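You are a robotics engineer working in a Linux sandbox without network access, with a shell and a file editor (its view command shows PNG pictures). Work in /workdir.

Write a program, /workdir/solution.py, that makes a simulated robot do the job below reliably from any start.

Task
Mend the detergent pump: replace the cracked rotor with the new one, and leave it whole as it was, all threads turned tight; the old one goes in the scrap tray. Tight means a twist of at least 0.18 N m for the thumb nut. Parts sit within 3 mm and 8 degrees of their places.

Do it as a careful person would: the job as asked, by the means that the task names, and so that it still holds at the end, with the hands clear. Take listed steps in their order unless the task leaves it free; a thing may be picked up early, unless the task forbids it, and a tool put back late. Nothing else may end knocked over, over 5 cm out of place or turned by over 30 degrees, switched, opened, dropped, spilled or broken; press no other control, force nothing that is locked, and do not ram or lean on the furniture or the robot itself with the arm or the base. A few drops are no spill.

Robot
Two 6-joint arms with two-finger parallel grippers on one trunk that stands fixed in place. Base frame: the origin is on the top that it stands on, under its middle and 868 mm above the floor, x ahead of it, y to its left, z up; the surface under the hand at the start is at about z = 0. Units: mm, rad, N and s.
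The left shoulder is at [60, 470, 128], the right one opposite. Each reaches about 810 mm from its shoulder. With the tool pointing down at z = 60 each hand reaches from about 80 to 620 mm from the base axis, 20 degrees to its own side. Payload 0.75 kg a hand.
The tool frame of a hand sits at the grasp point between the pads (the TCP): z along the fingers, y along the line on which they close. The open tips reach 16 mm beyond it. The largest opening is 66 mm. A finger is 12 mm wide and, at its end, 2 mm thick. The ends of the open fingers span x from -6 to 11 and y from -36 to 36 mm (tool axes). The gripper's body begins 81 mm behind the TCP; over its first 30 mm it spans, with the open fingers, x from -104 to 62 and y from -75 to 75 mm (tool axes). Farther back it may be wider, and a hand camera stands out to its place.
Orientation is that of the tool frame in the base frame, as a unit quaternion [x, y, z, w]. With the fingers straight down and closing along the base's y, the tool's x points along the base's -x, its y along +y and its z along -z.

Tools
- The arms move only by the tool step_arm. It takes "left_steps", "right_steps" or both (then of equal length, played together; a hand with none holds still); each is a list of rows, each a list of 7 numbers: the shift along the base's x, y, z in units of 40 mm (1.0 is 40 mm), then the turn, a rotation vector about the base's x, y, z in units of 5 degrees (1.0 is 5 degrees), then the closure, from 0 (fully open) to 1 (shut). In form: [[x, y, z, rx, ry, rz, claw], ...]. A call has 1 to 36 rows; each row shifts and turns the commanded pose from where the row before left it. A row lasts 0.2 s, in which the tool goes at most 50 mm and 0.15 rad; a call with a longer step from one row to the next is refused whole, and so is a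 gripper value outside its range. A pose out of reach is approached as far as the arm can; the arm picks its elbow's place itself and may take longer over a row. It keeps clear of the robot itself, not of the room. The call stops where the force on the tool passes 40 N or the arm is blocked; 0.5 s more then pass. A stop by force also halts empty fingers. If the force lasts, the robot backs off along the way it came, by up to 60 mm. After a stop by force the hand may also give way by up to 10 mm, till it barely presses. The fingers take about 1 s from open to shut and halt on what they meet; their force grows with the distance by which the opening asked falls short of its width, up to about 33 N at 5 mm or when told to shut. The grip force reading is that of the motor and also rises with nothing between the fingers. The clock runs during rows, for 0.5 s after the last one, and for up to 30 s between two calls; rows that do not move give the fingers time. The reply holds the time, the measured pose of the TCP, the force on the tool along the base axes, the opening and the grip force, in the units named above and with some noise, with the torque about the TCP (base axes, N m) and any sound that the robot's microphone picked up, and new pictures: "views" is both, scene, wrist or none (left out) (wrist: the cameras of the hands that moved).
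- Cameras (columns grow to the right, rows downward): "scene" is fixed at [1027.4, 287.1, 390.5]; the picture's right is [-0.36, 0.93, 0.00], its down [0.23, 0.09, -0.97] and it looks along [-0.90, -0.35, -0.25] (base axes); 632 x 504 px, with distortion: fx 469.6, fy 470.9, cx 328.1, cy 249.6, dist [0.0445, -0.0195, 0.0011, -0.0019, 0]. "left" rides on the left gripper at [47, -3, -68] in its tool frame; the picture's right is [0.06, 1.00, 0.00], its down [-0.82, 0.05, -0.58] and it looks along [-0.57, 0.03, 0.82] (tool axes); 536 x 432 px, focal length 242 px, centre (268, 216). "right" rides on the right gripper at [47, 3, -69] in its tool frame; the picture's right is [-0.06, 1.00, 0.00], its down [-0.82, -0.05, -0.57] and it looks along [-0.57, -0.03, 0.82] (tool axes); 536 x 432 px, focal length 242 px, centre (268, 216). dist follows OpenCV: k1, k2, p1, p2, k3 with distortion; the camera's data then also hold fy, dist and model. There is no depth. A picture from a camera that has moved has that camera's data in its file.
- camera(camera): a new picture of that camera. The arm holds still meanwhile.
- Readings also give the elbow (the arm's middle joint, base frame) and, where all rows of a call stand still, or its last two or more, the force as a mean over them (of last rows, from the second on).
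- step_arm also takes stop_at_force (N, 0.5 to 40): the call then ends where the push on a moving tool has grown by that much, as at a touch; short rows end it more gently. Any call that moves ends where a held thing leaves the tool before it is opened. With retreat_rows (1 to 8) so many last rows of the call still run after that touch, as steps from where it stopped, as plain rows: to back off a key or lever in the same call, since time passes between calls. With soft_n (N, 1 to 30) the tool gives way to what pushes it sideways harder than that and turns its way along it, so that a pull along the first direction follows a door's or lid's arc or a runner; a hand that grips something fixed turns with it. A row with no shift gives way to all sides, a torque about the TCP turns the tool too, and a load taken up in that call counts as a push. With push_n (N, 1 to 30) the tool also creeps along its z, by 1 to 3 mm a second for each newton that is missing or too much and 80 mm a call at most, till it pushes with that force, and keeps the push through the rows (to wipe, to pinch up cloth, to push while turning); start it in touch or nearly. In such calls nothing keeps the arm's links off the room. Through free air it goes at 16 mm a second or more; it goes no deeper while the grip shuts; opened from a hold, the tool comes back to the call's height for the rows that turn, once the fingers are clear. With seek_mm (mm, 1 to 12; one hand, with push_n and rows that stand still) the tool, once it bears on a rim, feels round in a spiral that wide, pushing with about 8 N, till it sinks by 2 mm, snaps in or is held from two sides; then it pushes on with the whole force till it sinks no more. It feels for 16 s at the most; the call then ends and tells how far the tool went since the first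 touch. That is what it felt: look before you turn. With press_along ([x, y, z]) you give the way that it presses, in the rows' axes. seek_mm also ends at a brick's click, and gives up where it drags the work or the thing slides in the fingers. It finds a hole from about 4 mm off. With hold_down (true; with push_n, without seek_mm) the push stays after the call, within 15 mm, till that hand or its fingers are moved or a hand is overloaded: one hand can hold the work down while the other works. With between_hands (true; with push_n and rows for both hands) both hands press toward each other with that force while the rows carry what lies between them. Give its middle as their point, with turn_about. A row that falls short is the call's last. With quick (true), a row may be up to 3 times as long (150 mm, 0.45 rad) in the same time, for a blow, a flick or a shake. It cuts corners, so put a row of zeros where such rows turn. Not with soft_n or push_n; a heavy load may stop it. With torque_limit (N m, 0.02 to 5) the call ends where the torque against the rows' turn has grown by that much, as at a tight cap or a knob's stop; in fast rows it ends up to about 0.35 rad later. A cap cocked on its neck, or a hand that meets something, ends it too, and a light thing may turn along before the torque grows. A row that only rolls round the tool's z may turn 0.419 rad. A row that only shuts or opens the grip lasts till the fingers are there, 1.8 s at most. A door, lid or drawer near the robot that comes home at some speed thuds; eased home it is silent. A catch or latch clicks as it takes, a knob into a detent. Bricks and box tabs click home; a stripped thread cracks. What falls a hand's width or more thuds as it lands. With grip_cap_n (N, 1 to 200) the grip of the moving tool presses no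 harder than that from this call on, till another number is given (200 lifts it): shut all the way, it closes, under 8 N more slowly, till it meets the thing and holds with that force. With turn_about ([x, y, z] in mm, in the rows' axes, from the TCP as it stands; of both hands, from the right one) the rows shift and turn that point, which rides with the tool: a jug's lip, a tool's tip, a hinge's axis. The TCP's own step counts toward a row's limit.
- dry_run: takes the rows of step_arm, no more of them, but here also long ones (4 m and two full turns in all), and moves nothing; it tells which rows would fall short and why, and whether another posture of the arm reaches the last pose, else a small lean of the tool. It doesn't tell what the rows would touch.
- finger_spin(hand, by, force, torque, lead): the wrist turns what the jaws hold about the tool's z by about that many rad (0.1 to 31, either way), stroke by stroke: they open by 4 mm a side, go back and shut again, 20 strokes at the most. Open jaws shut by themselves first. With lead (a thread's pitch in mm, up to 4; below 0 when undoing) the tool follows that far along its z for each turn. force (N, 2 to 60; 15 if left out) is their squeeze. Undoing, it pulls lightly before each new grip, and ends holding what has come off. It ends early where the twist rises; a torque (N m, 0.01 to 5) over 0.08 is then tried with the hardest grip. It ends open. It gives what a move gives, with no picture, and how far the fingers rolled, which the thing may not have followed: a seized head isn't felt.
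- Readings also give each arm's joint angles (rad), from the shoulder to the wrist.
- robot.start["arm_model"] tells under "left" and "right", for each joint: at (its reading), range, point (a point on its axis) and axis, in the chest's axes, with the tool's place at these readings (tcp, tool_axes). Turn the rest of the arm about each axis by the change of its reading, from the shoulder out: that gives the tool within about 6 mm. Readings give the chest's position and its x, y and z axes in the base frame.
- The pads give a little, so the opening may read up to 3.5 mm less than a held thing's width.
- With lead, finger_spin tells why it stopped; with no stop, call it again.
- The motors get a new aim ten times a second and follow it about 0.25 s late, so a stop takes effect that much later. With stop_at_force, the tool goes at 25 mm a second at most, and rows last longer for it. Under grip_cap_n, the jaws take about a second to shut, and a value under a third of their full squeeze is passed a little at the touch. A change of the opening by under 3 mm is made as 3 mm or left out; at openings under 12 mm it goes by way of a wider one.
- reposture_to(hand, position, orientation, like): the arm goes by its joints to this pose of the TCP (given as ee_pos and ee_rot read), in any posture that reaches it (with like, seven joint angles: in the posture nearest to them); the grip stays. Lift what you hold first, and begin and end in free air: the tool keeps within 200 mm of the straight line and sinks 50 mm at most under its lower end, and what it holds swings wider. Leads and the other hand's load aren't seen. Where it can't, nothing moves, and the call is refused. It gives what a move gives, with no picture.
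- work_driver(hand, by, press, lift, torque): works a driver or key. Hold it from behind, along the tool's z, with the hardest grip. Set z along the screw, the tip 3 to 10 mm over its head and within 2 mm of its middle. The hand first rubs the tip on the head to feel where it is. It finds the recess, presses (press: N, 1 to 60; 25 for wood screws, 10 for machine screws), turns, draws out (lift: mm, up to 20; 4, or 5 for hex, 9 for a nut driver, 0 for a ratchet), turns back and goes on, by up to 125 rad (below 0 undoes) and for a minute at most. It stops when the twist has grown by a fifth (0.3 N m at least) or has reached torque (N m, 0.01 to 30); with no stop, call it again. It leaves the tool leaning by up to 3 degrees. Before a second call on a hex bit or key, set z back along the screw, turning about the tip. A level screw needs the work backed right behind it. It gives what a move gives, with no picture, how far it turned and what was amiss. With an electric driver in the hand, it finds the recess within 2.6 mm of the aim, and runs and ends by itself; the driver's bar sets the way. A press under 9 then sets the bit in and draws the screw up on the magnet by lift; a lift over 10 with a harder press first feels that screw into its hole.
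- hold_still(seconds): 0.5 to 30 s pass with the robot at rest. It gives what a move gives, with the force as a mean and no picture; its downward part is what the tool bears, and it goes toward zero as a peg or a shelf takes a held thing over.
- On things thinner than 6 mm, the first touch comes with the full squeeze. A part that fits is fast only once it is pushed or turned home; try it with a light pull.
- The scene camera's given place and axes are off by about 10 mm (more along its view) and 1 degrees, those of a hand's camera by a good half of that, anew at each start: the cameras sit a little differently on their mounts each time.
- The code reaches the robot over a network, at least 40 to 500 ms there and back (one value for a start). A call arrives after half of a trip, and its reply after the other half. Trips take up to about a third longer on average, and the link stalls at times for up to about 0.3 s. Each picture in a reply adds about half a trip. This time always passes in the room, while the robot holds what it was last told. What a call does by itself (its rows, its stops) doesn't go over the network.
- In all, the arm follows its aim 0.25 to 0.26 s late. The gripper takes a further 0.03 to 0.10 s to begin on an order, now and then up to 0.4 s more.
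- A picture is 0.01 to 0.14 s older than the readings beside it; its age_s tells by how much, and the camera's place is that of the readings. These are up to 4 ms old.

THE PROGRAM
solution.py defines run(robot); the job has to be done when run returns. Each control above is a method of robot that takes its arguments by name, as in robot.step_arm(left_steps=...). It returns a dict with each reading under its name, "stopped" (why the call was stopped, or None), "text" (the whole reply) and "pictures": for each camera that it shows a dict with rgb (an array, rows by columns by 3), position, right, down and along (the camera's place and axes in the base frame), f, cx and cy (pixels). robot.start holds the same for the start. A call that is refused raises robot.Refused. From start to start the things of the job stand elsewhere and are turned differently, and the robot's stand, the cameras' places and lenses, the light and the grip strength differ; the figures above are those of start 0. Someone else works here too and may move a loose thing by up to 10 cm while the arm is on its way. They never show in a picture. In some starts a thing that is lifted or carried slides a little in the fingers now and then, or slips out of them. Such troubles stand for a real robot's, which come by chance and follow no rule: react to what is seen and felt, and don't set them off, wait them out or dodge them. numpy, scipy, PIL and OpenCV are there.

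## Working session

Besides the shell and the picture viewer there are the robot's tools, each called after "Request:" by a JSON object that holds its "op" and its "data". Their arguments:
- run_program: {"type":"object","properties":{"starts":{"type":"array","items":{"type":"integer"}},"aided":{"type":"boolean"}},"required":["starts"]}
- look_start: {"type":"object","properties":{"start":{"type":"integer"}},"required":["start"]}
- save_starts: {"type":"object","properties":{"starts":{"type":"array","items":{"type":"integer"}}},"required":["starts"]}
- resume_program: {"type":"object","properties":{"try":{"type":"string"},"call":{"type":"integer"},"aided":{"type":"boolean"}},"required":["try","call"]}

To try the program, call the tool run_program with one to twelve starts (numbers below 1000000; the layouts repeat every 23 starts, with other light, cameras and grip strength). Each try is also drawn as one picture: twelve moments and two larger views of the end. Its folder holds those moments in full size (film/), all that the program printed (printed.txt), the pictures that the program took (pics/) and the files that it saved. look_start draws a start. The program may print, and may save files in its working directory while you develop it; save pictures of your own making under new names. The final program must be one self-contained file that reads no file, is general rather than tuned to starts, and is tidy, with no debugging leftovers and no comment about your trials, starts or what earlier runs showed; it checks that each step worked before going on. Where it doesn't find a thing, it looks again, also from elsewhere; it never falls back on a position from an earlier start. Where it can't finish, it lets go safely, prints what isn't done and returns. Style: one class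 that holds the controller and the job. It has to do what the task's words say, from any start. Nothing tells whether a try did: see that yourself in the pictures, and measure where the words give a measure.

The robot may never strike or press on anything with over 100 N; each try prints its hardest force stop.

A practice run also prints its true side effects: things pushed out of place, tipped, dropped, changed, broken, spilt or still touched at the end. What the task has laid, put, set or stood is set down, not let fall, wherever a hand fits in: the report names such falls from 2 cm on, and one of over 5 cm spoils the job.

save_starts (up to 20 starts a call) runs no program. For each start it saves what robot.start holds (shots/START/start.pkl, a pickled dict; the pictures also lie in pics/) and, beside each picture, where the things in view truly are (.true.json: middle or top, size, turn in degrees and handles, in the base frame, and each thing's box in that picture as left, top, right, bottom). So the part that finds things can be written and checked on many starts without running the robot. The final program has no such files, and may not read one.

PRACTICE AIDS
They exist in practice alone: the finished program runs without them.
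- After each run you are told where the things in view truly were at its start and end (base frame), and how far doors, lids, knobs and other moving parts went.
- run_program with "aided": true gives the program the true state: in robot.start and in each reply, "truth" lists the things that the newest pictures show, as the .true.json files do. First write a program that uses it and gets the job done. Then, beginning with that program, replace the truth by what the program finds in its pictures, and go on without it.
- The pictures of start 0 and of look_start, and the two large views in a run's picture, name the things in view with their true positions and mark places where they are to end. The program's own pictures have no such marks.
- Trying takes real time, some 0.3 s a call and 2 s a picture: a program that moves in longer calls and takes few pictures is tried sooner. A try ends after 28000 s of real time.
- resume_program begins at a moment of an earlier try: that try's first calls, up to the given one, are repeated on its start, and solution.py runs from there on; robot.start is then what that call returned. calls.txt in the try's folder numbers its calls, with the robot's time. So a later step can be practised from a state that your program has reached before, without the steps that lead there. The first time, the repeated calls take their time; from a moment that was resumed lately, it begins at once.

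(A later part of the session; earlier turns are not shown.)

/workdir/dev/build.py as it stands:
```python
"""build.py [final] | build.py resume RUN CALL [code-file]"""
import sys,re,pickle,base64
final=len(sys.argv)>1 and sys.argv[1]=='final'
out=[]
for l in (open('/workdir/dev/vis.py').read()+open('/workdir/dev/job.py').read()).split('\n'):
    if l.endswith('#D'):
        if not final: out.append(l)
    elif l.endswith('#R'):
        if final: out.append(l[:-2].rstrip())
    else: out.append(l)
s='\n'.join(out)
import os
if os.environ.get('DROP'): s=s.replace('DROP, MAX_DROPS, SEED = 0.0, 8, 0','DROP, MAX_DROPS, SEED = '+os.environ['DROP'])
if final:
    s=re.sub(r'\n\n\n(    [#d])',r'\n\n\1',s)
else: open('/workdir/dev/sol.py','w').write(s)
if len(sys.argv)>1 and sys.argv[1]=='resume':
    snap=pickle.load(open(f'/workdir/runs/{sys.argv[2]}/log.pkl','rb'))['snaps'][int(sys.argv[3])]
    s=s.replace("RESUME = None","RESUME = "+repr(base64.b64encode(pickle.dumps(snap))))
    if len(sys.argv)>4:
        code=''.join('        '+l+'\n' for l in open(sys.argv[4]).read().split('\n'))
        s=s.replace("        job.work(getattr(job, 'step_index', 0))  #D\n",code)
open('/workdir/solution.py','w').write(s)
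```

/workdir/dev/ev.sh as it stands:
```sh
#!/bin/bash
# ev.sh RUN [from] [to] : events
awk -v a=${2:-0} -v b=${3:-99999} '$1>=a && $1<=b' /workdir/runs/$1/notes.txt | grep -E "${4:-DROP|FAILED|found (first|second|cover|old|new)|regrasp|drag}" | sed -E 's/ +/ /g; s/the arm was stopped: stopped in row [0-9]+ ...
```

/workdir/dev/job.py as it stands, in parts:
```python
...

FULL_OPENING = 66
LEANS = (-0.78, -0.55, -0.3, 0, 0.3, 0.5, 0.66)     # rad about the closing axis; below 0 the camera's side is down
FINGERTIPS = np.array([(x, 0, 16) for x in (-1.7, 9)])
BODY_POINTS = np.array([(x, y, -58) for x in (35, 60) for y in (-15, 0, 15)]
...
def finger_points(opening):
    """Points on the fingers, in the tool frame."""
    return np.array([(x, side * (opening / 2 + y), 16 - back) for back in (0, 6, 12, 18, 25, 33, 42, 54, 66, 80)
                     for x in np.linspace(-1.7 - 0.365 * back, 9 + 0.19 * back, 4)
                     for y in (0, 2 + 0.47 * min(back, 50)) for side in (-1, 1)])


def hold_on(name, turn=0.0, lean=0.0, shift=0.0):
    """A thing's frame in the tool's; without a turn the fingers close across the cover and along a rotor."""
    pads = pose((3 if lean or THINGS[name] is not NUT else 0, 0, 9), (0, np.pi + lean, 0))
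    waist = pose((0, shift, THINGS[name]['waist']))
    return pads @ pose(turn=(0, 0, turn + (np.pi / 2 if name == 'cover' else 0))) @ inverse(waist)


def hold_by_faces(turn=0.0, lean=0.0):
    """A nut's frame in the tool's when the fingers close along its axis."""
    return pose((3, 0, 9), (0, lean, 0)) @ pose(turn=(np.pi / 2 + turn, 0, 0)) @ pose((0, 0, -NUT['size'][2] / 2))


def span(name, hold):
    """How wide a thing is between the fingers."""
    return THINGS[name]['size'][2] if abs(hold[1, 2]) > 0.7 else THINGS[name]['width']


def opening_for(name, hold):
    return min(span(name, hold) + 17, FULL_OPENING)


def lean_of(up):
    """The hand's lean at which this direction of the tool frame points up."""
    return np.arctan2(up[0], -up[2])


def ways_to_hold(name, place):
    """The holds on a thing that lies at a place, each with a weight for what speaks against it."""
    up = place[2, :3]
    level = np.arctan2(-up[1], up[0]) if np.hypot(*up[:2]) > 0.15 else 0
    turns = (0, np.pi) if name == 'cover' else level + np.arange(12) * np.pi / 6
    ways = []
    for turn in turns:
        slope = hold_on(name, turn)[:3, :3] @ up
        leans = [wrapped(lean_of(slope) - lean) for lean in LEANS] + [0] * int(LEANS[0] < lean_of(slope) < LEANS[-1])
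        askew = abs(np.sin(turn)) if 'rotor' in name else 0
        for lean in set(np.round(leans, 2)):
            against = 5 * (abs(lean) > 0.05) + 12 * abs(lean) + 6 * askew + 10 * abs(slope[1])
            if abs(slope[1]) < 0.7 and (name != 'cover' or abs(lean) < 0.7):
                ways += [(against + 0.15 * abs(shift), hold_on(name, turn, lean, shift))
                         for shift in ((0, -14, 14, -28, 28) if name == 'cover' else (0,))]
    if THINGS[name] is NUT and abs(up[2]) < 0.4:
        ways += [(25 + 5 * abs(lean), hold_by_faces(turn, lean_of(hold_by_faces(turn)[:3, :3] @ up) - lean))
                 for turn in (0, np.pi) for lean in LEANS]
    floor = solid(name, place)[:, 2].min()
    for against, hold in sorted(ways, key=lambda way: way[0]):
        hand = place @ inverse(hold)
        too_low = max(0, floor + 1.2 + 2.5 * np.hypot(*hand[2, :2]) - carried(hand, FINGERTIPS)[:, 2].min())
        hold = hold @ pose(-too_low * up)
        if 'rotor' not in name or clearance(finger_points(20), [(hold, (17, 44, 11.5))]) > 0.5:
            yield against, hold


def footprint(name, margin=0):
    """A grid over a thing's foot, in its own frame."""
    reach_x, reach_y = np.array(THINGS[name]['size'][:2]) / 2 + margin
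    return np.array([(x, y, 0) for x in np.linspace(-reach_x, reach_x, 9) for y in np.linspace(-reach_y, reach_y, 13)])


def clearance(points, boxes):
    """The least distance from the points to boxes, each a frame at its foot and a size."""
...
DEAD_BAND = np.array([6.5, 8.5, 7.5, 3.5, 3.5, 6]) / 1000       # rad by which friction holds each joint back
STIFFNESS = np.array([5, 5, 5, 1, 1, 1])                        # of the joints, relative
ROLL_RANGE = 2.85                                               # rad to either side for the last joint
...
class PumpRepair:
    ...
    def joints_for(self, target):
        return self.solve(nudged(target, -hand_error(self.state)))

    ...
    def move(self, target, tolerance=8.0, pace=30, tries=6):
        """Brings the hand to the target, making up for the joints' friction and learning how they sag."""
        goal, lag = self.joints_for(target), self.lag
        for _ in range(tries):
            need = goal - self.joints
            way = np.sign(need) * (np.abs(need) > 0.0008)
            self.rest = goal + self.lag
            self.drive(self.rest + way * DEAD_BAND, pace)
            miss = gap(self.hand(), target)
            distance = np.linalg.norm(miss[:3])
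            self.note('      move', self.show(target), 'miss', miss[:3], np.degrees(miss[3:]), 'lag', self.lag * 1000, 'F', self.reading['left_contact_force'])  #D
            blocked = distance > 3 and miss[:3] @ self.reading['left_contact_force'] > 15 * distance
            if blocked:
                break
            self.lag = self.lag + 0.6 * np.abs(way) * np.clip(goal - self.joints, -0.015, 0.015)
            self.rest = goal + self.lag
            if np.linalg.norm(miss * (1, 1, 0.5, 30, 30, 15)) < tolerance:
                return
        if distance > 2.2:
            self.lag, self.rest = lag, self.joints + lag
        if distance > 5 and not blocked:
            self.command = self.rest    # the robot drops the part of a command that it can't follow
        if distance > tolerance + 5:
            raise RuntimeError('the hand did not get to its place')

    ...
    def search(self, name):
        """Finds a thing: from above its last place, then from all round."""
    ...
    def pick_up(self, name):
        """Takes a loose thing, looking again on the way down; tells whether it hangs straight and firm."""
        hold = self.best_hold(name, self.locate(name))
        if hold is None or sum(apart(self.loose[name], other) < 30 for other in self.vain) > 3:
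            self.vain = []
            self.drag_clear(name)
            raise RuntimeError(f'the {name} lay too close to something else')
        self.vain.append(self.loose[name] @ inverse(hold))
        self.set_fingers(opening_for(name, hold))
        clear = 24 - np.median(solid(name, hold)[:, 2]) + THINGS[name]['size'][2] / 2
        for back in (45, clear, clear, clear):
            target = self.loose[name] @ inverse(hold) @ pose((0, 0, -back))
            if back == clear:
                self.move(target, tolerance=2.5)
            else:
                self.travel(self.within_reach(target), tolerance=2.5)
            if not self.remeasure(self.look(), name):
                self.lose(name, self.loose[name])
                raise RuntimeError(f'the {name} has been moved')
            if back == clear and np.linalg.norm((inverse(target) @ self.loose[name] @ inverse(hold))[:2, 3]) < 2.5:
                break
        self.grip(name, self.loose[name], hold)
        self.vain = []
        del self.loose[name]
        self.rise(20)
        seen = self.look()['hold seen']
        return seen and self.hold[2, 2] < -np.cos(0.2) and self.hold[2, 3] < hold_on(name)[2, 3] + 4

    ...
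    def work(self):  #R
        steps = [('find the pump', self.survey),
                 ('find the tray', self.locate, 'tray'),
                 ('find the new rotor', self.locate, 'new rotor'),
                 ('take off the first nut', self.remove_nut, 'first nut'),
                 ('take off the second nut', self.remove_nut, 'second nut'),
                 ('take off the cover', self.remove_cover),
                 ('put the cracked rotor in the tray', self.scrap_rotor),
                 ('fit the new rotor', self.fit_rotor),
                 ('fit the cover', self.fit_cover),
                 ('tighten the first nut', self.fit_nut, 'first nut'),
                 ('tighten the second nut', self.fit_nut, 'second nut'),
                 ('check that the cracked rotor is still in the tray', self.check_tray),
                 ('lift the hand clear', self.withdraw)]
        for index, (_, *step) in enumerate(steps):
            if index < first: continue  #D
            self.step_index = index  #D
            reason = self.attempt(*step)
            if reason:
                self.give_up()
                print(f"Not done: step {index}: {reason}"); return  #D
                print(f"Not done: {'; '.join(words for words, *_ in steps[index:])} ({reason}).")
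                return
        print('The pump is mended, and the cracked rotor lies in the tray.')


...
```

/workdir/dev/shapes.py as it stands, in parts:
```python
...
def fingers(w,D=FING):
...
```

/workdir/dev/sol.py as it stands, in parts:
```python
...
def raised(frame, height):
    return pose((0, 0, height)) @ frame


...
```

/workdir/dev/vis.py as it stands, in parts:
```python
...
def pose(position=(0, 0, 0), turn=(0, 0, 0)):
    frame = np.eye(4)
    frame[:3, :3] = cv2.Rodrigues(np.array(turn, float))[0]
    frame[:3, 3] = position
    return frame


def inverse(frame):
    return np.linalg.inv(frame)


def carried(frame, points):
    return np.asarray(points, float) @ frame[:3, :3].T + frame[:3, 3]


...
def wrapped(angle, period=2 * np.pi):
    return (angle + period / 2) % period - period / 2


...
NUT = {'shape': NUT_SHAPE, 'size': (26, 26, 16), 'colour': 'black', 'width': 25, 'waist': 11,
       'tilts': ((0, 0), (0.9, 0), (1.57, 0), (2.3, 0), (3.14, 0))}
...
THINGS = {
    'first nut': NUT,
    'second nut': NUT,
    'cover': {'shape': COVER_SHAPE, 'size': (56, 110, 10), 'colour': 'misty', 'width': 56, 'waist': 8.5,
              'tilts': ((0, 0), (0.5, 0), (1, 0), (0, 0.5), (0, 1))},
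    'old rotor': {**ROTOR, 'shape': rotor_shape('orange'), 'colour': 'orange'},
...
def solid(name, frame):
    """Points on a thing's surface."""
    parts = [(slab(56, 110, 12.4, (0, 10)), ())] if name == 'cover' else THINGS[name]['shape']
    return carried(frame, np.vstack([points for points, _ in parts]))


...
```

```bash
cd /workdir && cat > dev/v24.py <<'EOF'
import re,glob,sys,numpy as np
np.set_printoptions(precision=1,suppress=True,linewidth=200)
for d in sorted(glob.glob('/workdir/runs/'+sys.argv[1])):
    rows=[];stop=None
    try: L=open(d+'/notes.txt').read().split('\n')
    except: continue
    for l in L:
        if '!!' in l and 'stopped' in l and stop is None: stop=int(l.split()[0])
        m=re.search(r'^\s*(\d+).*move (\[.*?\]) miss (\[.*?\]) (\[.*?\]) lag (\[.*?\])',l)
        if m: rows.append([int(m[1])]+[float(x) for k in (2,3,4,5) for x in m[k][1:-1].split()])
    r=np.array(rows)
    if not len(r): continue
    e=r[r[:,0]<(stop or 1e9)][10:]; late=r[-30:]
    rep=np.r_[False,(np.abs(np.diff(r[:,1:7],axis=0)).max(1)<0.01)]
    print(d[-12:],stop,'early',np.median(e[:,13:],0),'sd',e[:,13:].std(0),'late',np.median(late[:,13:],0),'moves',(~rep).sum(),'retries',rep.sum(),'first miss',np.percentile(np.linalg.norm(r[~rep,7:10],axis=1),(50,90,99)))
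EOF
python3 dev/v24.py '0[12][579]_*'
```

```text
s/015_start0 287 early [ -0.2  -4.2  13.9  -0.6 -31.4   2. ] sd [ 2.   6.2  8.5  2.9 10.8  4.4] late [  3.2 -11.2  11.2   0.  -30.9  -8.1] moves 175 retries 31 first miss [1.8 3.8 7.2]
s/015_start1 423 early [  4.8  -3.2  16.6  -0.8 -37.7  -1.2] sd [ 2.7  8.   9.9  3.5 13.4  7.3] late [  1.3   2.2  12.8   1.4 -36.7 -20.6] moves 161 retries 35 first miss [ 1.9  4.7 11.1]
/015_start10 442 early [  0.6  -5.9   5.1   1.4 -22.1   1.7] sd [1.9 8.  7.3 2.4 5.9 4.9] late [ -1.6  -8.7   5.6   2.7 -20.8 -16.1] moves 169 retries 28 first miss [ 1.8  4.6 10. ]
/015_start12 410 early [  0.7  -1.1   8.1  -0.5 -29.5  -0.7] sd [2.7 5.5 6.  2.5 8.5 3.8] late [  0.2   9.1  -3.8   1.2 -14.7 -20.2] moves 168 retries 24 first miss [1.9 5.1 8.1]
s/015_start3 406 early [ -1.    5.2   3.    1.  -31.9   4. ] sd [ 2.1  6.7  7.3  2.6 11.1  4. ] late [  3.8  -2.6  10.7  -0.6 -32.7  -6.9] moves 160 retries 19 first miss [1.6 4.2 7.2]
s/015_start8 420 early [  3.2   1.2  10.6  -0.6 -33.3   5.8] sd [2.6 7.7 6.8 1.9 9.  4.2] late [  6.4  -1.4  15.5  -2.1 -33.1   5.7] moves 161 retries 28 first miss [1.9 4.7 8.1]
/017_start14 734 early [ -3.2  -7.3   8.2   0.9 -21.2  -8.7] sd [6.1 7.3 6.  4.9 5.9 8.3] late [ -8.8  -1.    3.2   0.5 -18.8 -36.7] moves 296 retries 33 first miss [1.8 4.6 6.5]
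/017_start15 522 early [  2.2  -2.2  14.6   0.8 -36.8  -1.1] sd [2.6 6.1 7.1 2.4 8.1 4.5] late [ -3.9  -0.4   4.8  10.1 -20.2 -28.1] moves 205 retries 23 first miss [1.8 4.3 7.5]
/017_start16 None early [ -2.1   8.5  29.1  -8.5 -46.7  11.5] sd [33.  52.7 70.8 43.  96.6 55.4] late [ -57.5   95.5  171.9  -28.2 -232.4  -27.4] moves 106 retries 72 first miss [ 3.2 21.4 47.2]
/017_start17 325 early [ -3.9   4.2   5.7   1.3 -25.8  -1.5] sd [ 3.8  8.9 10.8  8.1 11.6  9.6] late [ -8.1  10.8 -27.4  -1.   -8.4   1.5] moves 292 retries 49 first miss [ 2.7  6.5 10.4]
/017_start18 557 early [  0.3   3.1   9.8   1.  -35.3  -2.7] sd [2.4 7.9 7.4 7.  9.  8.6] late [ -3.4  14.5   7.8   3.2 -39.7 -21.2] moves 211 retries 47 first miss [ 2.2  6.8 11.5]
/017_start20 517 early [  4.8  -0.7  18.5   0.5 -42.   -1.3] sd [4.7 9.3 6.9 3.2 9.7 5.8] late [ 19.3   7.3  16.   -7.1 -35.5   0.7] moves 196 retries 41 first miss [2.4 5.4 7.8]
/017_start21 429 early [ -1.8  -3.2  12.6   2.5 -31.8  -2. ] sd [2.8 6.4 5.3 3.9 6.5 5.2] late [ -6.9   1.1  12.4   6.7 -27.9 -14.9] moves 169 retries 20 first miss [1.6 4.2 7.2]
/017_start22 479 early [  5.3   2.6   8.6   0.1 -33.6   4.5] sd [2.7 7.7 5.4 2.  9.  3.8] late [ -0.6   3.5   3.   -0.1 -32.3  -9.9] moves 219 retries 15 first miss [1.9 4.8 6.2]
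/019_start16 534 early [ -3.9  -2.5  15.9   2.3 -36.3  -3.5] sd [ 4.6 10.8  8.1 15.3 12.3 18.8] late [-10.9   1.   12.5   9.2 -37.1 -34.4] moves 211 retries 31 first miss [1.8 4.6 7.3]
/019_start17 107 early [ -1.3   0.1   2.9   1.2 -23.1  -1.4] sd [1.5 3.4 2.2 1.9 2.4 3.6] late [ -5.7  28.9 -20.1   2.9 -28.4 -13.5] moves 294 retries 40 first miss [2.2 5.2 9.8]
s/019_start2 543 early [  0.9   3.6  -0.5   0.3 -23.3  -1.1] sd [3.5 6.1 5.2 3.5 7.7 5.2] late [ -9.4  13.  -10.4   3.1 -21.  -36.3] moves 220 retries 27 first miss [2.1 5.4 8.4]
s/019_start4 497 early [ -0.4   2.4  10.3  -0.4 -36.7   2.9] sd [ 3.4  6.9  7.1  4.2 10.9  5.9] late [  6.6  -1.9   1.4 -12.6 -19.6  -8.6] moves 240 retries 82 first miss [  2.8   7.6 100. ]
s/019_start5 None early [ -2.8  -5.    8.1   1.3 -28.   -6.8] sd [3.2 4.8 6.9 3.4 7.6 5. ] late [ -5.8  -5.   12.1   4.5 -30.8 -11.8] moves 129 retries 4 first miss [2.5 6.3 8.6]
s/019_start6 None early [  2.4   8.8   3.1  -1.  -22.3   0.3] sd [16.3 15.4 12.9 13.4 14.6 10.8] late [ 24.9  22.3  -3.7  -8.8 -16.   -0.4] moves 74 retries 65 first miss [ 2.2  5.4 82.9]
s/019_start7 464 early [ -4.4  14.1  19.8   0.5 -53.    7.3] sd [ 3.3  9.4  7.4  3.1 13.1  5.2] late [ -4.1  33.8  22.    3.  -57.   -1.7] moves 178 retries 42 first miss [2.  4.9 8.3]
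s/019_start9 505 early [  0.2   0.8   2.6   2.7 -27.1   1.7] sd [3.8 6.8 6.1 7.6 8.5 8.7] late [ 25.6  76.7 -24.1  17.2 -49.3  39.7] moves 269 retries 73 first miss [ 2.1  6.  16.1]
/027_start30 567 early [ -5.3   5.9  11.4   0.8 -36.4  -0.1] sd [3.3 7.3 7.8 3.2 9.5 5.1] late [-10.8  19.4   6.6   1.  -35.9 -24.2] moves 255 retries 36 first miss [2.1 5.1 7.7]
/027_start32 450 early [ -3.7  -0.9   0.3  -0.1 -21.7   1.8] sd [4.1 6.2 5.1 2.9 6.7 4.8] late [  -9.9   52.7   83.7   13.3 -158.6  115.9] moves 425 retries 282 first miss [  4.6  20.4 125.2]
/027_start34 600 early [  4.2 -10.1  20.3  -4.  -35.4  25.1] sd [ 5.1 11.3  8.2 14.3  9.3 16.7] late [ 15.  -13.7  22.9   7.2 -38.7   0.6] moves 421 retries 103 first miss [ 3.3  7.3 17.1]
/027_start36 462 early [  2.    7.8   5.   -0.  -34.7   5.6] sd [2.8 7.2 5.2 4.4 9.2 5.1] late [ -7.1  27.9  -5.8  13.4 -32.3 -20.5] moves 176 retries 49 first miss [1.9 4.9 8. ]
/027_start38 109 early [  3.4  -2.6  -0.1  -1.1 -14.5   8.8] sd [1.4 4.6 4.4 2.3 5.7 6.3] late [ -2.9  26.9 -12.5   1.3 -32.7 -25.2] moves 336 retries 87 first miss [ 3.   7.6 15. ]
/027_start40 533 early [  1.    2.3   7.9  -0.1 -30.    4.1] sd [ 2.6  7.2  6.9 17.1  7.5 17.6] late [ -2.8   9.6   3.    4.1 -31.  -14.1] moves 242 retries 44 first miss [2.1 4.9 9.1]
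/027_start42 425 early [ -0.    0.2  11.2   0.2 -29.6  10.3] sd [ 3.2  9.1  8.6  4.4 12.1  6.1] late [ -5.2  -2.1  19.1   2.  -43.1  -5.6] moves 160 retries 34 first miss [ 2.1  4.6 11.4]
/027_start44 396 early [  0.4  -4.3  -1.7  -1.5 -17.7   1.4] sd [2.1 7.7 6.7 3.4 6.7 4.2] late [ -4.    3.6 -30.6   8.5   5.7 -27.8] moves 205 retries 36 first miss [1.9 5.9 9.7]
```

```bash
cd /workdir/dev && cp job.py job_v4.py && python3 - <<'EOF'
s=open('job.py').read()
def rep(a,b):
    global s
    assert s.count(a)==1,(s.count(a),a)
    s=s.replace(a,b)
rep('''STIFFNESS = np.array''','''MOST_LAG = np.array([15, 25, 35, 15, 60, 20]) / 1000            # rad by which each joint can sag
STIFFNESS = np.array''')
rep('''        goal, lag = self.joints_for(target), self.lag
        for _ in range(tries):
''','''        stray = self.lag - np.clip(self.lag, -MOST_LAG, MOST_LAG)    # no sag, but the robot's command has shifted
        self.command, self.lag = self.command - stray, self.lag - stray
        goal, lag = self.joints_for(target), self.lag
        for _ in range(tries):
''')
rep('''            self.lag = self.lag + 0.6 * np.abs(way) * np.clip(goal - self.joints, -0.015, 0.015)
''','''            gain = 0.6 * min(1, 12 / (np.linalg.norm(miss * (1, 1, 1, 150, 150, 150)) + 0.1))
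            self.lag = self.lag + gain * np.abs(way) * (goal - self.joints)
''')
rep('''def hold_on(name, turn=0.0, lean=0.0, shift=0.0):
    """A thing's frame in the tool's; without a turn the fingers close across the cover and along a rotor."""
    pads = pose((3 if lean or THINGS[name] is not NUT else 0, 0, 9), (0, np.pi + lean, 0))
    waist = pose((0, shift, THINGS[name]['waist']))
''','''def hold_on(name, turn=0.0, lean=0.0, shift=0.0, height=None):
    """A thing's frame in the tool's; without a turn the fingers close across the cover and along a rotor."""
    pads = pose((3 if lean or THINGS[name] is not NUT else 0, 0, 9), (0, np.pi + lean, 0))
    waist = pose((0, shift, height or THINGS[name]['waist']))
''')
rep('''    """How wide a thing is between the fingers."""
''','''    """How wide a thing is between the fingers."""
    if 'rotor' in name and carried(inverse(hold), (3, 0, 9))[2] < 13:
        return THINGS[name]['size'][1]
''')
old=s[s.index("def ways_to_hold"):s.index("def footprint")]
new='''def leans_for(slope):
    """The leans of a hold with which the hand can take a thing whose own axes show up as this slope."""
    straight = [0] * int(LEANS[0] < lean_of(slope) < LEANS[-1])
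    return set(np.round([wrapped(lean_of(slope) - lean) for lean in LEANS] + straight, 2))


def ways_to_hold(name, place):
    """The holds on a thing that lies at a place, each with a weight for what speaks against it."""
    up = place[2, :3]
    level = np.arctan2(-up[1], up[0]) if np.hypot(*up[:2]) > 0.15 else 0
    turns = (0, np.pi) if name == 'cover' else level + np.arange(12) * np.pi / 6
    ways = []
    for turn in turns:
        slope = hold_on(name, turn)[:3, :3] @ up
        askew = abs(np.sin(turn)) if 'rotor' in name else 0
        for lean in leans_for(slope):
            against = 5 * (abs(lean) > 0.05) + 12 * abs(lean) + 6 * askew + 10 * abs(slope[1])
            if abs(slope[1]) < 0.7 and (name != 'cover' or abs(lean) < 0.7):
                ways += [(against + 0.15 * abs(shift), hold_on(name, turn, lean, shift))
                         for shift in ((0, -14, 14, -28, 28) if name == 'cover' else (0,))]
    if THINGS[name] is NUT and abs(up[2]) < 0.4:
        ways += [(25 + 5 * abs(lean), hold_by_faces(turn, lean_of(hold_by_faces(turn)[:3, :3] @ up) - lean))
                 for turn in (0, np.pi) for lean in LEANS]
    if 'rotor' in name and up[2] < 0.5 and abs(up[1]) < 0.3:
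        ways += [(12 * abs(lean) - 5, hold_on(name, turn, lean, height=ROLLER_HEIGHT))
                 for turn in (0, np.pi) for lean in leans_for(hold_on(name, turn)[:3, :3] @ up)]
    floor = solid(name, place)[:, 2].min()
    for against, hold in sorted(ways, key=lambda way: way[0]):
        hand = place @ inverse(hold)
        too_low = max(0, floor + 1.2 + 2.5 * np.hypot(*hand[2, :2]) - carried(hand, FINGERTIPS)[:, 2].min())
        hold = hold @ pose(-too_low * up)
        if 'rotor' not in name or clearance(finger_points(span(name, hold) + 6), [(hold, (17, 44, 11.5))]) > 0.5:
            yield against, hold


'''
s=s.replace(old,new)
rep('''self.hold[2, 3] < hold_on(name)[2, 3] + 4''','''abs(self.hold[2, 3] - hold_on(name)[2, 3]) < 4.5''')
rep('''FULL_OPENING = 66
''','''FULL_OPENING = 66
ROLLER_HEIGHT = 6.5                                 # mm above a rotor's foot at which it is taken by its ends
''')
open('job.py','w').write(s)
EOF
grep -n "def span" -A8 job.py; cd /workdir; W=200 dev/ev.sh 027_start34 540 590 "DROP|FAILED|STEP|found"; cat runs/027_start34/calls.txt | sed -n 570,585p | cut -c1-150
```

```text
32:def span(name, hold):
33-    """How wide a thing is between the fingers."""
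34-    if 'rotor' in name and carried(inverse(hold), (3, 0, 9))[2] < 13:
35-        return THINGS[name]['size'][1]
36-    return THINGS[name]['size'][2] if abs(hold[1, 2]) > 0.7 else THINGS[name]['width']
37-
38-
39-def opening_for(name, hold):
40-    return min(span(name, hold) + 17, FULL_OPENING)
542 found new rotor [453.3 304.0 11.9] tilt 78.6 yaw -52.2 rel [123.0 90.3 9.2] [([453.0, 303.0, 9.0], -144.0, 90)]
542 STEP fit_rotor
580 found new rotor [236.4 155.1 8.8] tilt 88.4 yaw 85.8 rel [-88.5 -80.9 8.4] [([232.0, 153.0, 9.0], -5.0, 90)]
570 909.6 s step_arm
571 910.5 s step_arm
572 911.7 s step_arm
573 913.0 s step_arm
574 913.9 s step_arm
575 915.1 s step_arm
576 917.0 s step_arm
577 917.8 s step_arm
578 919.4 s step_arm
579 920.2 s step_arm
580 923.4 s step_arm
581 924.2 s step_arm
582 927.4 s step_arm
583 928.2 s step_arm
584 932.5 s step_arm
585 933.4 s step_arm
```

```bash
cd /workdir && printf 'job.calibration = (job.state, job.doubt); job.drop_at = None\njob.attempt(job.fit_rotor)' > dev/c1.txt && python3 dev/build.py resume 027_start34 542 dev/c1.txt && echo ok
```

```text
ok
```

Request:
{"op": "resume_program", "data": {"try": "027_start34", "call": 542, "aided": true}}

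```text
start 34: the program ran to its end; ended at 974 s after 83 calls; force stops 0; side effects: none; picture: runs/028_start34/film.png
truly, at the start (base frame, mm): new rotor middle [488.0, 85.0, 14.0], turned 2.0 degrees; pump cover middle [320.0, 220.0, 69.0], turned -90.0 degrees; thumb nut middle [320.0, 262.0, 82.0], turned -90.0 degrees; thumb nut middle [320.0, 178.0, 82.0], turned -90.0 degrees; cracked rotor middle [320.0, 220.0, 64.0], turned -90.0 degrees; scrap tray top [381.0, 335.0, 4.0], turned -53.0 degrees; scrap tray middle [381.0, 335.0, 13.0], turned -53.0 degrees; main switch middle [559.0, 446.0, 73.0], turned to 0.0 degrees (shut 0.0, open 90.0); belt switch middle [559.0, 385.0, 73.0], turned to 0.0 degrees (shut 0.0, open 50.0); green wash button middle [559.0, 329.0, 68.0], slid to -0.0 (shut 0.0, open 4.0); large wooden board middle [604.0, -413.0, 6.0], turned -90.0 degrees; red stop button middle [559.0, 287.0, 68.0], slid to -0.0 (shut 0.0, open 4.0); fork middle [590.0, -271.0, 25.0], turned 68.0 degrees; fork middle [641.0, -252.0, 22.0], turned 144.0 degrees
truly, at the end (base frame, mm): new rotor middle [320.0, 220.0, 64.0], turned -90.0 degrees; pump cover middle [320.0, 71.0, 5.0], turned -104.0 degrees; thumb nut middle [465.0, 207.0, 8.0], turned -160.0 degrees; cracked rotor middle [363.0, 317.0, 13.0], turned -102.0 degrees; scrap tray top [376.0, 337.0, 4.0], turned -54.0 degrees; scrap tray middle [376.0, 337.0, 13.0], turned -54.0 degrees; red stop button middle [559.0, 287.0, 68.0], slid to -0.0 (shut 0.0, open 4.0); green wash button middle [559.0, 329.0, 68.0], slid to -0.0 (shut 0.0, open 4.0); belt switch middle [559.0, 385.0, 73.0], turned to 0.0 degrees (shut 0.0, open 50.0); large wooden board middle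 [604.0, -413.0, 6.0], turned -90.0 degrees; main switch middle [559.0, 446.0, 73.0], turned to 0.0 degrees (shut 0.0, open 90.0); fork middle [590.0, -271.0, 25.0], turned 68.0 degrees; fork middle [641.0, -252.0, 22.0], turned 144.0 degrees
truly, parts that move: main switch turns from 0 (shut) to 90 (open) degrees: 0 at the start, 0 to 0 on the way, 0 at the end; belt switch turns from 0 (shut) to 50 (open) degrees: 0 at the start, 0 to 0 on the way, 0 at the end; green wash button slides from 0 (shut) to 4 (open) mm: -0 at the start, -0 to -0 on the way, -0 at the end; red stop button slides from 0 (shut) to 4 (open) mm: -0 at the start, -0 to -0 on the way, -0 at the end
```

```bash
cd /workdir && W=200 dev/ev.sh 028_start34 0 90 "pick|set down|regrasp|found|fingers|FAILED|!!|touch|seated|hold" | cut -c1-220; W=200 dev/ev.sh 028_start34 0 40 "move" | cut -c1-200
```

```text
9 pick new rotor [123.3 90.3 9.0 45.2 33.3 126.7] merit 9.5 room 7.9 hold up [-0.9 0. -0.1] hand lean -0.
11 fingers 61 -> 60.9 0.1
23 touch [127.5 84.9 20.8 3.2 3.4 -52.9] 0. miss [-0.5 -0.6 -1.8] [-0.1 0.0 0.1 ] F [0.7, -2.1, -1.0]
25 fingers 0 -> 42.8 33.
27 hold new rotor [ 7.0 0. 11.2] [(65, 0.7, [-0.2, 0.0, -1.2], [-0.0, 0.8, -0.1]), (83, 0.9, [-1.0, 0.1, -0.9], [-0.0, 7.3, -0.4])]
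27 regrasp new rotor [-1. -0. -0.0] [ 6.0 0.0 10.3]
27 set down new rotor [-99.2 -74.9 6.0 0.1 37.8 180. ] tilt 41.3 hand lean -0.7
31 hold new rotor [ 6.0 0.0 10.3] [(78, 0.9, [0.4, -0.1, -0.6], [-0.0, 0.1, -0.4]), (77, 0.9, [0.5, -0.1, -0.8], [-0.0, 0.7, -0.4])]
33 hold new rotor [ 6.4 -0.0 9.7] [(71, 0.8, [-0.1, 0.1, -0.2], [-0.0, -0.1, 0.3]), (74, 0.8, [-0.1, 0.1, -0.2], [-0.0, -0.3, 0.3])]
34 touch [-101.4 -75.0 12.3 -0.1 -40.3 -0.1] 0.5 miss [ 0.0 -0.6 10.2] [-0. -1.0 -0.2] F [-7.7, 8.9, 24.8]
35 touch [-101.3 -75.6 22.6 -0.3 -41.0 -0.4] 0. miss [-0.2 0.1 -0.1] [ 0.3 -0.0 -0.1] F [0.4, -0.2, 0.3]
37 fingers 61 -> 60.9 0.1
40 fingers 66 -> 65.9 0.
49 found new rotor [215.1 147.6 14. ] tilt 0. yaw -0.3 rel [-108.7 -74.2 0. ] [([212.0, 146.0, 14.0], -91.0, 0)]
51 pick new rotor [-108.0 -74.2 -0.2 -0. -0. 178.7] merit 24.7 room 28.8 hold up [ 0. 0. -1.] hand lean -0.
53 fingers 31 -> 30.9 0.
63 fingers 0 -> 13.4 32.9
65 hold new rotor [ 3.2 0. 31.8] [(54, 0.9, [-0.7, 0.0, -0.1], [0.1, -0.7, 0.0]), (55, 0.9, [-0.6, 0.0, -0.6], [0.1, -2.3, 0.1])]
69 hold new rotor [ 2.6 0.0 31.7] [(46, 0.8, [0.4, -0.0, -0.7], [-0.0, -0.3, 0.3]), (48, 0.8, [0.4, -0.1, -1.1], [-0.0, -1.5, 0.4])]
71 hold new rotor [ 3.0 0.0 31.0] [(41, 0.7, [0.4, 0.0, -1.1], [-0.0, 0.2, -0.7]), (41, 0.7, [0.4, 0.0, -1.3], [-0.0, 0.2, -0.8])]
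73 hold new rotor [ 3.3 0.0 29.9] [(38, 0.6, [0.0, -0.0, 0.2], [-0.0, 0.0, 0.4]), (37, 0.6, [-0.0, -0.0, 0.2], [-0.0, -0.0, 0.2])]
74 touch [ 3.8 0.1 91.0 -0.3 0.7 -0.0] 1 miss [ 0.3 -0.5 0.2] [-0.1 0.1 0.1] F [-2.1, 0.7, 5.2]
75 touch [ 3.8 0.1 86.3 -0.3 0.7 -0.0] 1 miss [-0.7 0.4 -2.5 ] [0.2 0.5 0.1] F [0.8, -0.6, 1.5]
76 touch [ 3.8 0.1 79.5 -0.3 0.7 -0.0] 1 miss [-0.3 0.1 1.8] [-0. 0.2 0.1] F [-1.0, 1.4, 11.3]
77 touch [ 3.8 0.1 81.4 -0.3 0.7 -0.0] 4 miss [-0.3 0.0 0. ] [0. 0.1 0.1] F [-0.4, 0.8, 8.1]
78 touch [ 3.4 0.2 81.4 -0.3 0.9 0.1] 0. miss [-0.1 0.1 0. ] [ 0.1 0.1 -0. ] F [0.4, 0.4, 1.4]
80 fingers 31 -> 31.5 0.
82 seated new rotor [ -0.1 0.2 51.5 0.6 0.3 179.9 ] 54 0.7
1 move [-92.9 -69.4 220. -0. -0. -62.3] miss [ 63.0 143.6 7.6] [ -0.2 -1.5 -126.5] lag [ 0.5 -4.8 23.6 -3.7 -39.6 20. ] F [1.3, -0.2, -0.1]
2 move [-92.9 -69.4 220. -0. -0. -62.3] miss [ 61.2 141.0 6.9] [ 0.5 -0.9 -123.5] lag [ 9.1 0.0 18.8 -3.8 -39.1 71.9] F [-0.2, -0.4, 0.4]
3 move [-92.9 -69.4 220. -0. -0. -62.3] miss [ 58.9 137.6 6.3] [ 0.4 -1.0 -121.1] lag [ 17.4 4.9 13.9 -3.6 -38.5 123.6] F [1.0, 0.2, 1.3]
4 move [-92.9 -69.4 220. -0. -0. -62.3] miss [ 56.8 135.6 5.8] [ 0.1 -1.0 -118.2] lag [ 25.7 9.9 8.8 -3.4 -37.9 175.2] F [-0.1, 0.2, 1.6]
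5 move [-92.9 -69.4 220. -0. -0. -62.3] miss [ 53.9 132.8 4.6] [ -0.0 -0.4 -116. ] lag [ 34.0 15.1 3.5 -3.2 -37.3 226.9] F [-0.1, 0.0, 0.0]
6 move [-92.9 -69.4 220. -0. -0. -62.3] miss [ 51.6 129.6 4.4] [ -0.0 -0.6 -113.5] lag [ 42.2 20.2 -1.7 -3.1 -36.8 278.4] F [0.1, 0.7, 0.6]
8 move [133.4 86.0 150. -0. -0. -22.6] miss [-5.2 1.7 -6.2] [ 0.0 -0.4 0.0] lag [ 0.5 -4.8 23.6 -3.7 -39.6 20. ] F [-2.9, 1.1, -0.3]
12 move [127.6 82. 121.0 0.8 -1.3 -53.2] miss [-0.0 -1.7 -1.8] [-0.3 0.1 -0.2] lag [ -0.9 6. -4.8 -1.8 -18.2 16.6] F [0.9, -0.4, 1.2]
13 move [127.6 82. 64.2 0.8 -1.3 -53.2] miss [-0.3 1.0 0.1] [-0.4 -0.0 -0.0] lag [ -1.5 3.7 -5.2 -5.5 -15.4 19.8] F [-0.1, -0.1, -0.6]
15 move [128.2 84.4 48.0 0.1 -0.0 -55.6] miss [-0.5 -0.3 -0.0] [-0.1 0.1 0.1] lag [ 1.3 6.6 -9.4 -9.6 -11.5 20. ] F [-1.4, 0.7, 1.1]
17 move [129.2 83.3 17.9 3.0 3.0 -53.3] miss [-2.1 1.4 0.8] [0.2 0.0 0.2] lag [ 1.5 7.0 -9.4 -11.7 -11.5 19.8 ] F [-4.6, 2.7, 2.7]
18 move [129.2 83.3 17.9 3.0 3.0 -53.3] miss [-2.0 1.1 0.7] [-0.1 0.1 0.2] lag [ 1.3 11.1 -14.6 -9.6 -12.3 15.7] F [-8.6, 4.1, 6.9]
19 move [129.2 83.3 17.9 3.0 3.0 -53.3] miss [-2.2 1.5 1.0] [0.1 0.4 0.2] lag [ 1.3 15.4 -20.0 -11.4 -11.7 14.9] F [-12.4, 4.4, 8.6]
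20 move [129.2 83.3 17.9 3.0 3.0 -53.3] miss [-2.1 1.6 1.0] [0.3 0.5 0.2] lag [ 2.1 17.8 -21.9 -11.8 -17.6 13.4] F [-16.6, 7.1, 10.2]
21 move [129.2 83.3 17.9 3.0 3.0 -53.3] miss [-1.8 1.4 0.9] [0.0 0.4 0.4] lag [ 2.4 19.4 -22.7 -11.8 -25.1 10.9] F [-19.7, 7.1, 13.0]
22 move [129.2 83.3 17.9 3.0 3.0 -53.3] miss [-1.7 1.5 0.8] [0.1 0.3 0.4] lag [ 2.4 21.7 -24.5 -13.6 -29.8 9.1] F [-23.8, 10.3, 16.5]
26 move [127.3 84.6 39.1 3.2 3.4 -52.9] miss [-2.5 0.7 -5.1] [0.1 0.6 0.1 ] lag [ 1.5 7.0 -9.4 -11.7 -11.5 19.8 ] F [-0.1, -0.3, -1.6]
28 move [125.4 84.8 123.5 3.2 3.9 -52.8] miss [ 0.3 -0.2 -1.5] [0.1 0.2 0.1 ] lag [ 1.5 2.1 -13.4 -12.5 -9.9 18.6] F [-0.4, 0.8, -2.2]
29 move [-102.2 -75.0 123.5 -0.0 -40.2 -0.1] miss [-3.3 -3.7 10.4] [-1.9 -0.7 -0.3] lag [ 1.5 -0.9 -12.1 -12.5 -10.7 17.3] F [0.5, -0.8, 1.2]
30 move [-102.2 -75.0 52.7 -0.0 -40.2 -0.1] miss [-1.8 0.3 -1.0] [ 0.4 -0.1 -0.5] lag [ -6.5 12.0 -9.3 -7.4 -13. 9.9] F [-0.7, -0.3, 1.4]
32 move [-101.5 -74.9 26.5 -0.0 -40.4 -0.4 ] miss [-0.3 0.6 0.1] [ 0.2 -0.0 -0.3] lag [-10.5 10.9 -11.6 -5.4 -13.8 10.7] F [0.0, -0.7, 0.2]
38 move [-101.5 -75.7 62.7 -0.3 -41.2 -0.7 ] miss [ 0. -0.3 -1.1] [0.5 0.0 0.1] lag [-11.0 12.4 -13.7 -4.5 -13.1 13.5] F [-0.2, 0.1, -2.0]
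```

```bash
cd /workdir/dev && python3 - <<'EOF'
s=open('job.py').read()
def rep(a,b):
    global s
    assert s.count(a)==1,(s.count(a),a)
    s=s.replace(a,b)
rep('''        too_low = max(0, floor + 1.2 + 2.5 * np.hypot(*hand[2, :2]) - carried(hand, FINGERTIPS)[:, 2].min())
        hold = hold @ pose(-too_low * up)
        if 'rotor' not in name or clearance(finger_points(span(name, hold) + 6), [(hold, (17, 44, 11.5))]) > 0.5:
            yield against, hold
''','''        tips = carried(hand, finger_points(opening_for(name, hold)))[:, 2].min()
        too_low = max(0, floor + 1.2 + 2.5 * np.hypot(*hand[2, :2]) - tips)
        hold = hold @ pose(-too_low * up)
        on_body = 'rotor' in name and clearance(finger_points(span(name, hold) + 6), [(hold, (17, 44, 11.5))]) < 0.5
        if too_low < 7 and not on_body:
            yield against, hold
''')
open('job.py','w').write(s)
EOF
cd /workdir && DROP="0.45, 5, 2" python3 dev/build.py && cd dev && python3 - <<'EOF'
from sol import *
for name in ('first nut','cover','new rotor'):
    for t in THINGS[name]['tilts']+((0.35,0),(0,0.35)):
        p=pose(turn=(*t,0)); p=raised(p,-solid(name,p)[:,2].min())
        w=list(ways_to_hold(name,p))
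        print(name,t,len(w),[(round(a,1),span(name,h),round(float(lean_of((p@inverse(h))[2,:3])),2)) for a,h in w[:4]])
EOF
```

```text
first nut (0, 0) 84 [(np.float64(0.0), 25, 0.0), (np.float64(0.0), 25, 0.0), (np.float64(0.0), 25, 0.0), (np.float64(0.0), 25, 0.0)]
first nut (0.9, 0) 34 [(np.float64(6.4), 25, -0.78), (np.float64(7.9), 25, 0.66), (np.float64(9.2), 25, -0.55), (np.float64(9.8), 25, 0.5)]
first nut (1.57, 0) 28 [(np.float64(14.5), 25, -0.78), (np.float64(15.9), 25, 0.66), (np.float64(17.2), 25, -0.55), (np.float64(17.8), 25, 0.5)]
first nut (2.3, 0) 18 [(np.float64(23.2), 25, -0.78), (np.float64(24.7), 25, 0.66), (np.float64(26.0), 25, -0.55), (np.float64(26.6), 25, 0.5)]
first nut (3.14, 0) 72 [(np.float64(34.8), 25, 0.66), (np.float64(34.8), 25, 0.66), (np.float64(34.8), 25, 0.66), (np.float64(34.8), 25, 0.66)]
first nut (0.35, 0) 94 [(np.float64(0.0), 25, -0.35), (np.float64(0.0), 25, 0.35), (np.float64(0.6), 25, -0.3), (np.float64(0.6), 25, 0.3)]
first nut (0, 0.35) 94 [(np.float64(0.0), 25, 0.35), (np.float64(0.0), 25, -0.35), (np.float64(0.6), 25, 0.3), (np.float64(0.6), 25, -0.3)]
cover (0, 0) 60 [(np.float64(0.0), 56, 0.0), (np.float64(0.0), 56, 0.0), (np.float64(2.1), 56, 0.0), (np.float64(2.1), 56, 0.0)]
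cover (0.5, 0) 45 [(np.float64(0.0), 56, 0.5), (np.float64(0.0), 56, -0.5), (np.float64(0.6), 56, -0.55), (np.float64(2.1), 56, 0.5)]
cover (1, 0) 20 [(np.float64(7.6), 56, -0.78), (np.float64(9.1), 56, 0.66), (np.float64(9.7), 56, -0.78), (np.float64(9.7), 56, -0.78)]
cover (0, 0.5) 60 [(np.float64(4.8), 56, 0.0), (np.float64(4.8), 56, 0.0), (np.float64(6.9), 56, 0.0), (np.float64(6.9), 56, 0.0)]
cover (0, 1) 0 []
cover (0.35, 0) 60 [(np.float64(0.0), 56, 0.35), (np.float64(0.0), 56, -0.35), (np.float64(0.6), 56, 0.3), (np.float64(0.6), 56, -0.3)]
cover (0, 0.35) 60 [(np.float64(3.4), 56, 0.0), (np.float64(3.4), 56, 0.0), (np.float64(5.5), 56, 0.0), (np.float64(5.5), 56, 0.0)]
new rotor (0, 0) 84 [(np.float64(0.0), 14, 0.0), (np.float64(0.0), 14, 0.0), (np.float64(3.0), 14, 0.0), (np.float64(3.0), 14, 0.0)]
new rotor (0, 0.8) 76 [(np.float64(0.2), 14, -0.78), (np.float64(6.6), 14, -0.73), (np.float64(6.6), 14, -0.73), (np.float64(6.7), 14, 0.66)]
new rotor (0, 1.6) 23 [(np.float64(4.8), 44, -0.78), (np.float64(6.3), 44, 0.66), (np.float64(7.6), 44, -0.55), (np.float64(8.2), 44, 0.5)]
new rotor (0, 2.4) 14 [(np.float64(14.4), 44, -0.78), (np.float64(15.9), 44, 0.66), (np.float64(17.2), 44, -0.55), (np.float64(17.8), 44, 0.5)]
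new rotor (0, 3.14) 28 [(np.float64(23.3), 44, -0.78), (np.float64(23.3), 44, -0.78), (np.float64(24.8), 44, 0.66), (np.float64(24.8), 44, 0.66)]
new rotor (0.8, 0) 76 [(np.float64(6.2), 14, -0.78), (np.float64(8.8), 14, -0.73), (np.float64(8.8), 14, -0.73), (np.float64(9.2), 14, -0.48)]
new rotor (1.6, 0) 26 [(np.float64(20.8), 14, -0.78), (np.float64(22.3), 14, 0.66), (np.float64(23.6), 14, -0.55), (np.float64(24.2), 14, 0.5)]
new rotor (2.4, 0) 14 [(np.float64(30.4), 14, -0.78), (np.float64(31.9), 14, 0.66), (np.float64(33.2), 14, -0.55), (np.float64(33.8), 14, 0.5)]
new rotor (0.35, 0) 94 [(np.float64(3.4), 14, 0.0), (np.float64(3.4), 14, 0.0), (np.float64(6.0), 14, -0.18), (np.float64(6.0), 14, 0.18)]
new rotor (0, 0.35) 94 [(np.float64(0.0), 14, 0.35), (np.float64(0.0), 14, -0.35), (np.float64(0.6), 14, 0.3), (np.float64(0.6), 14, -0.3)]
```

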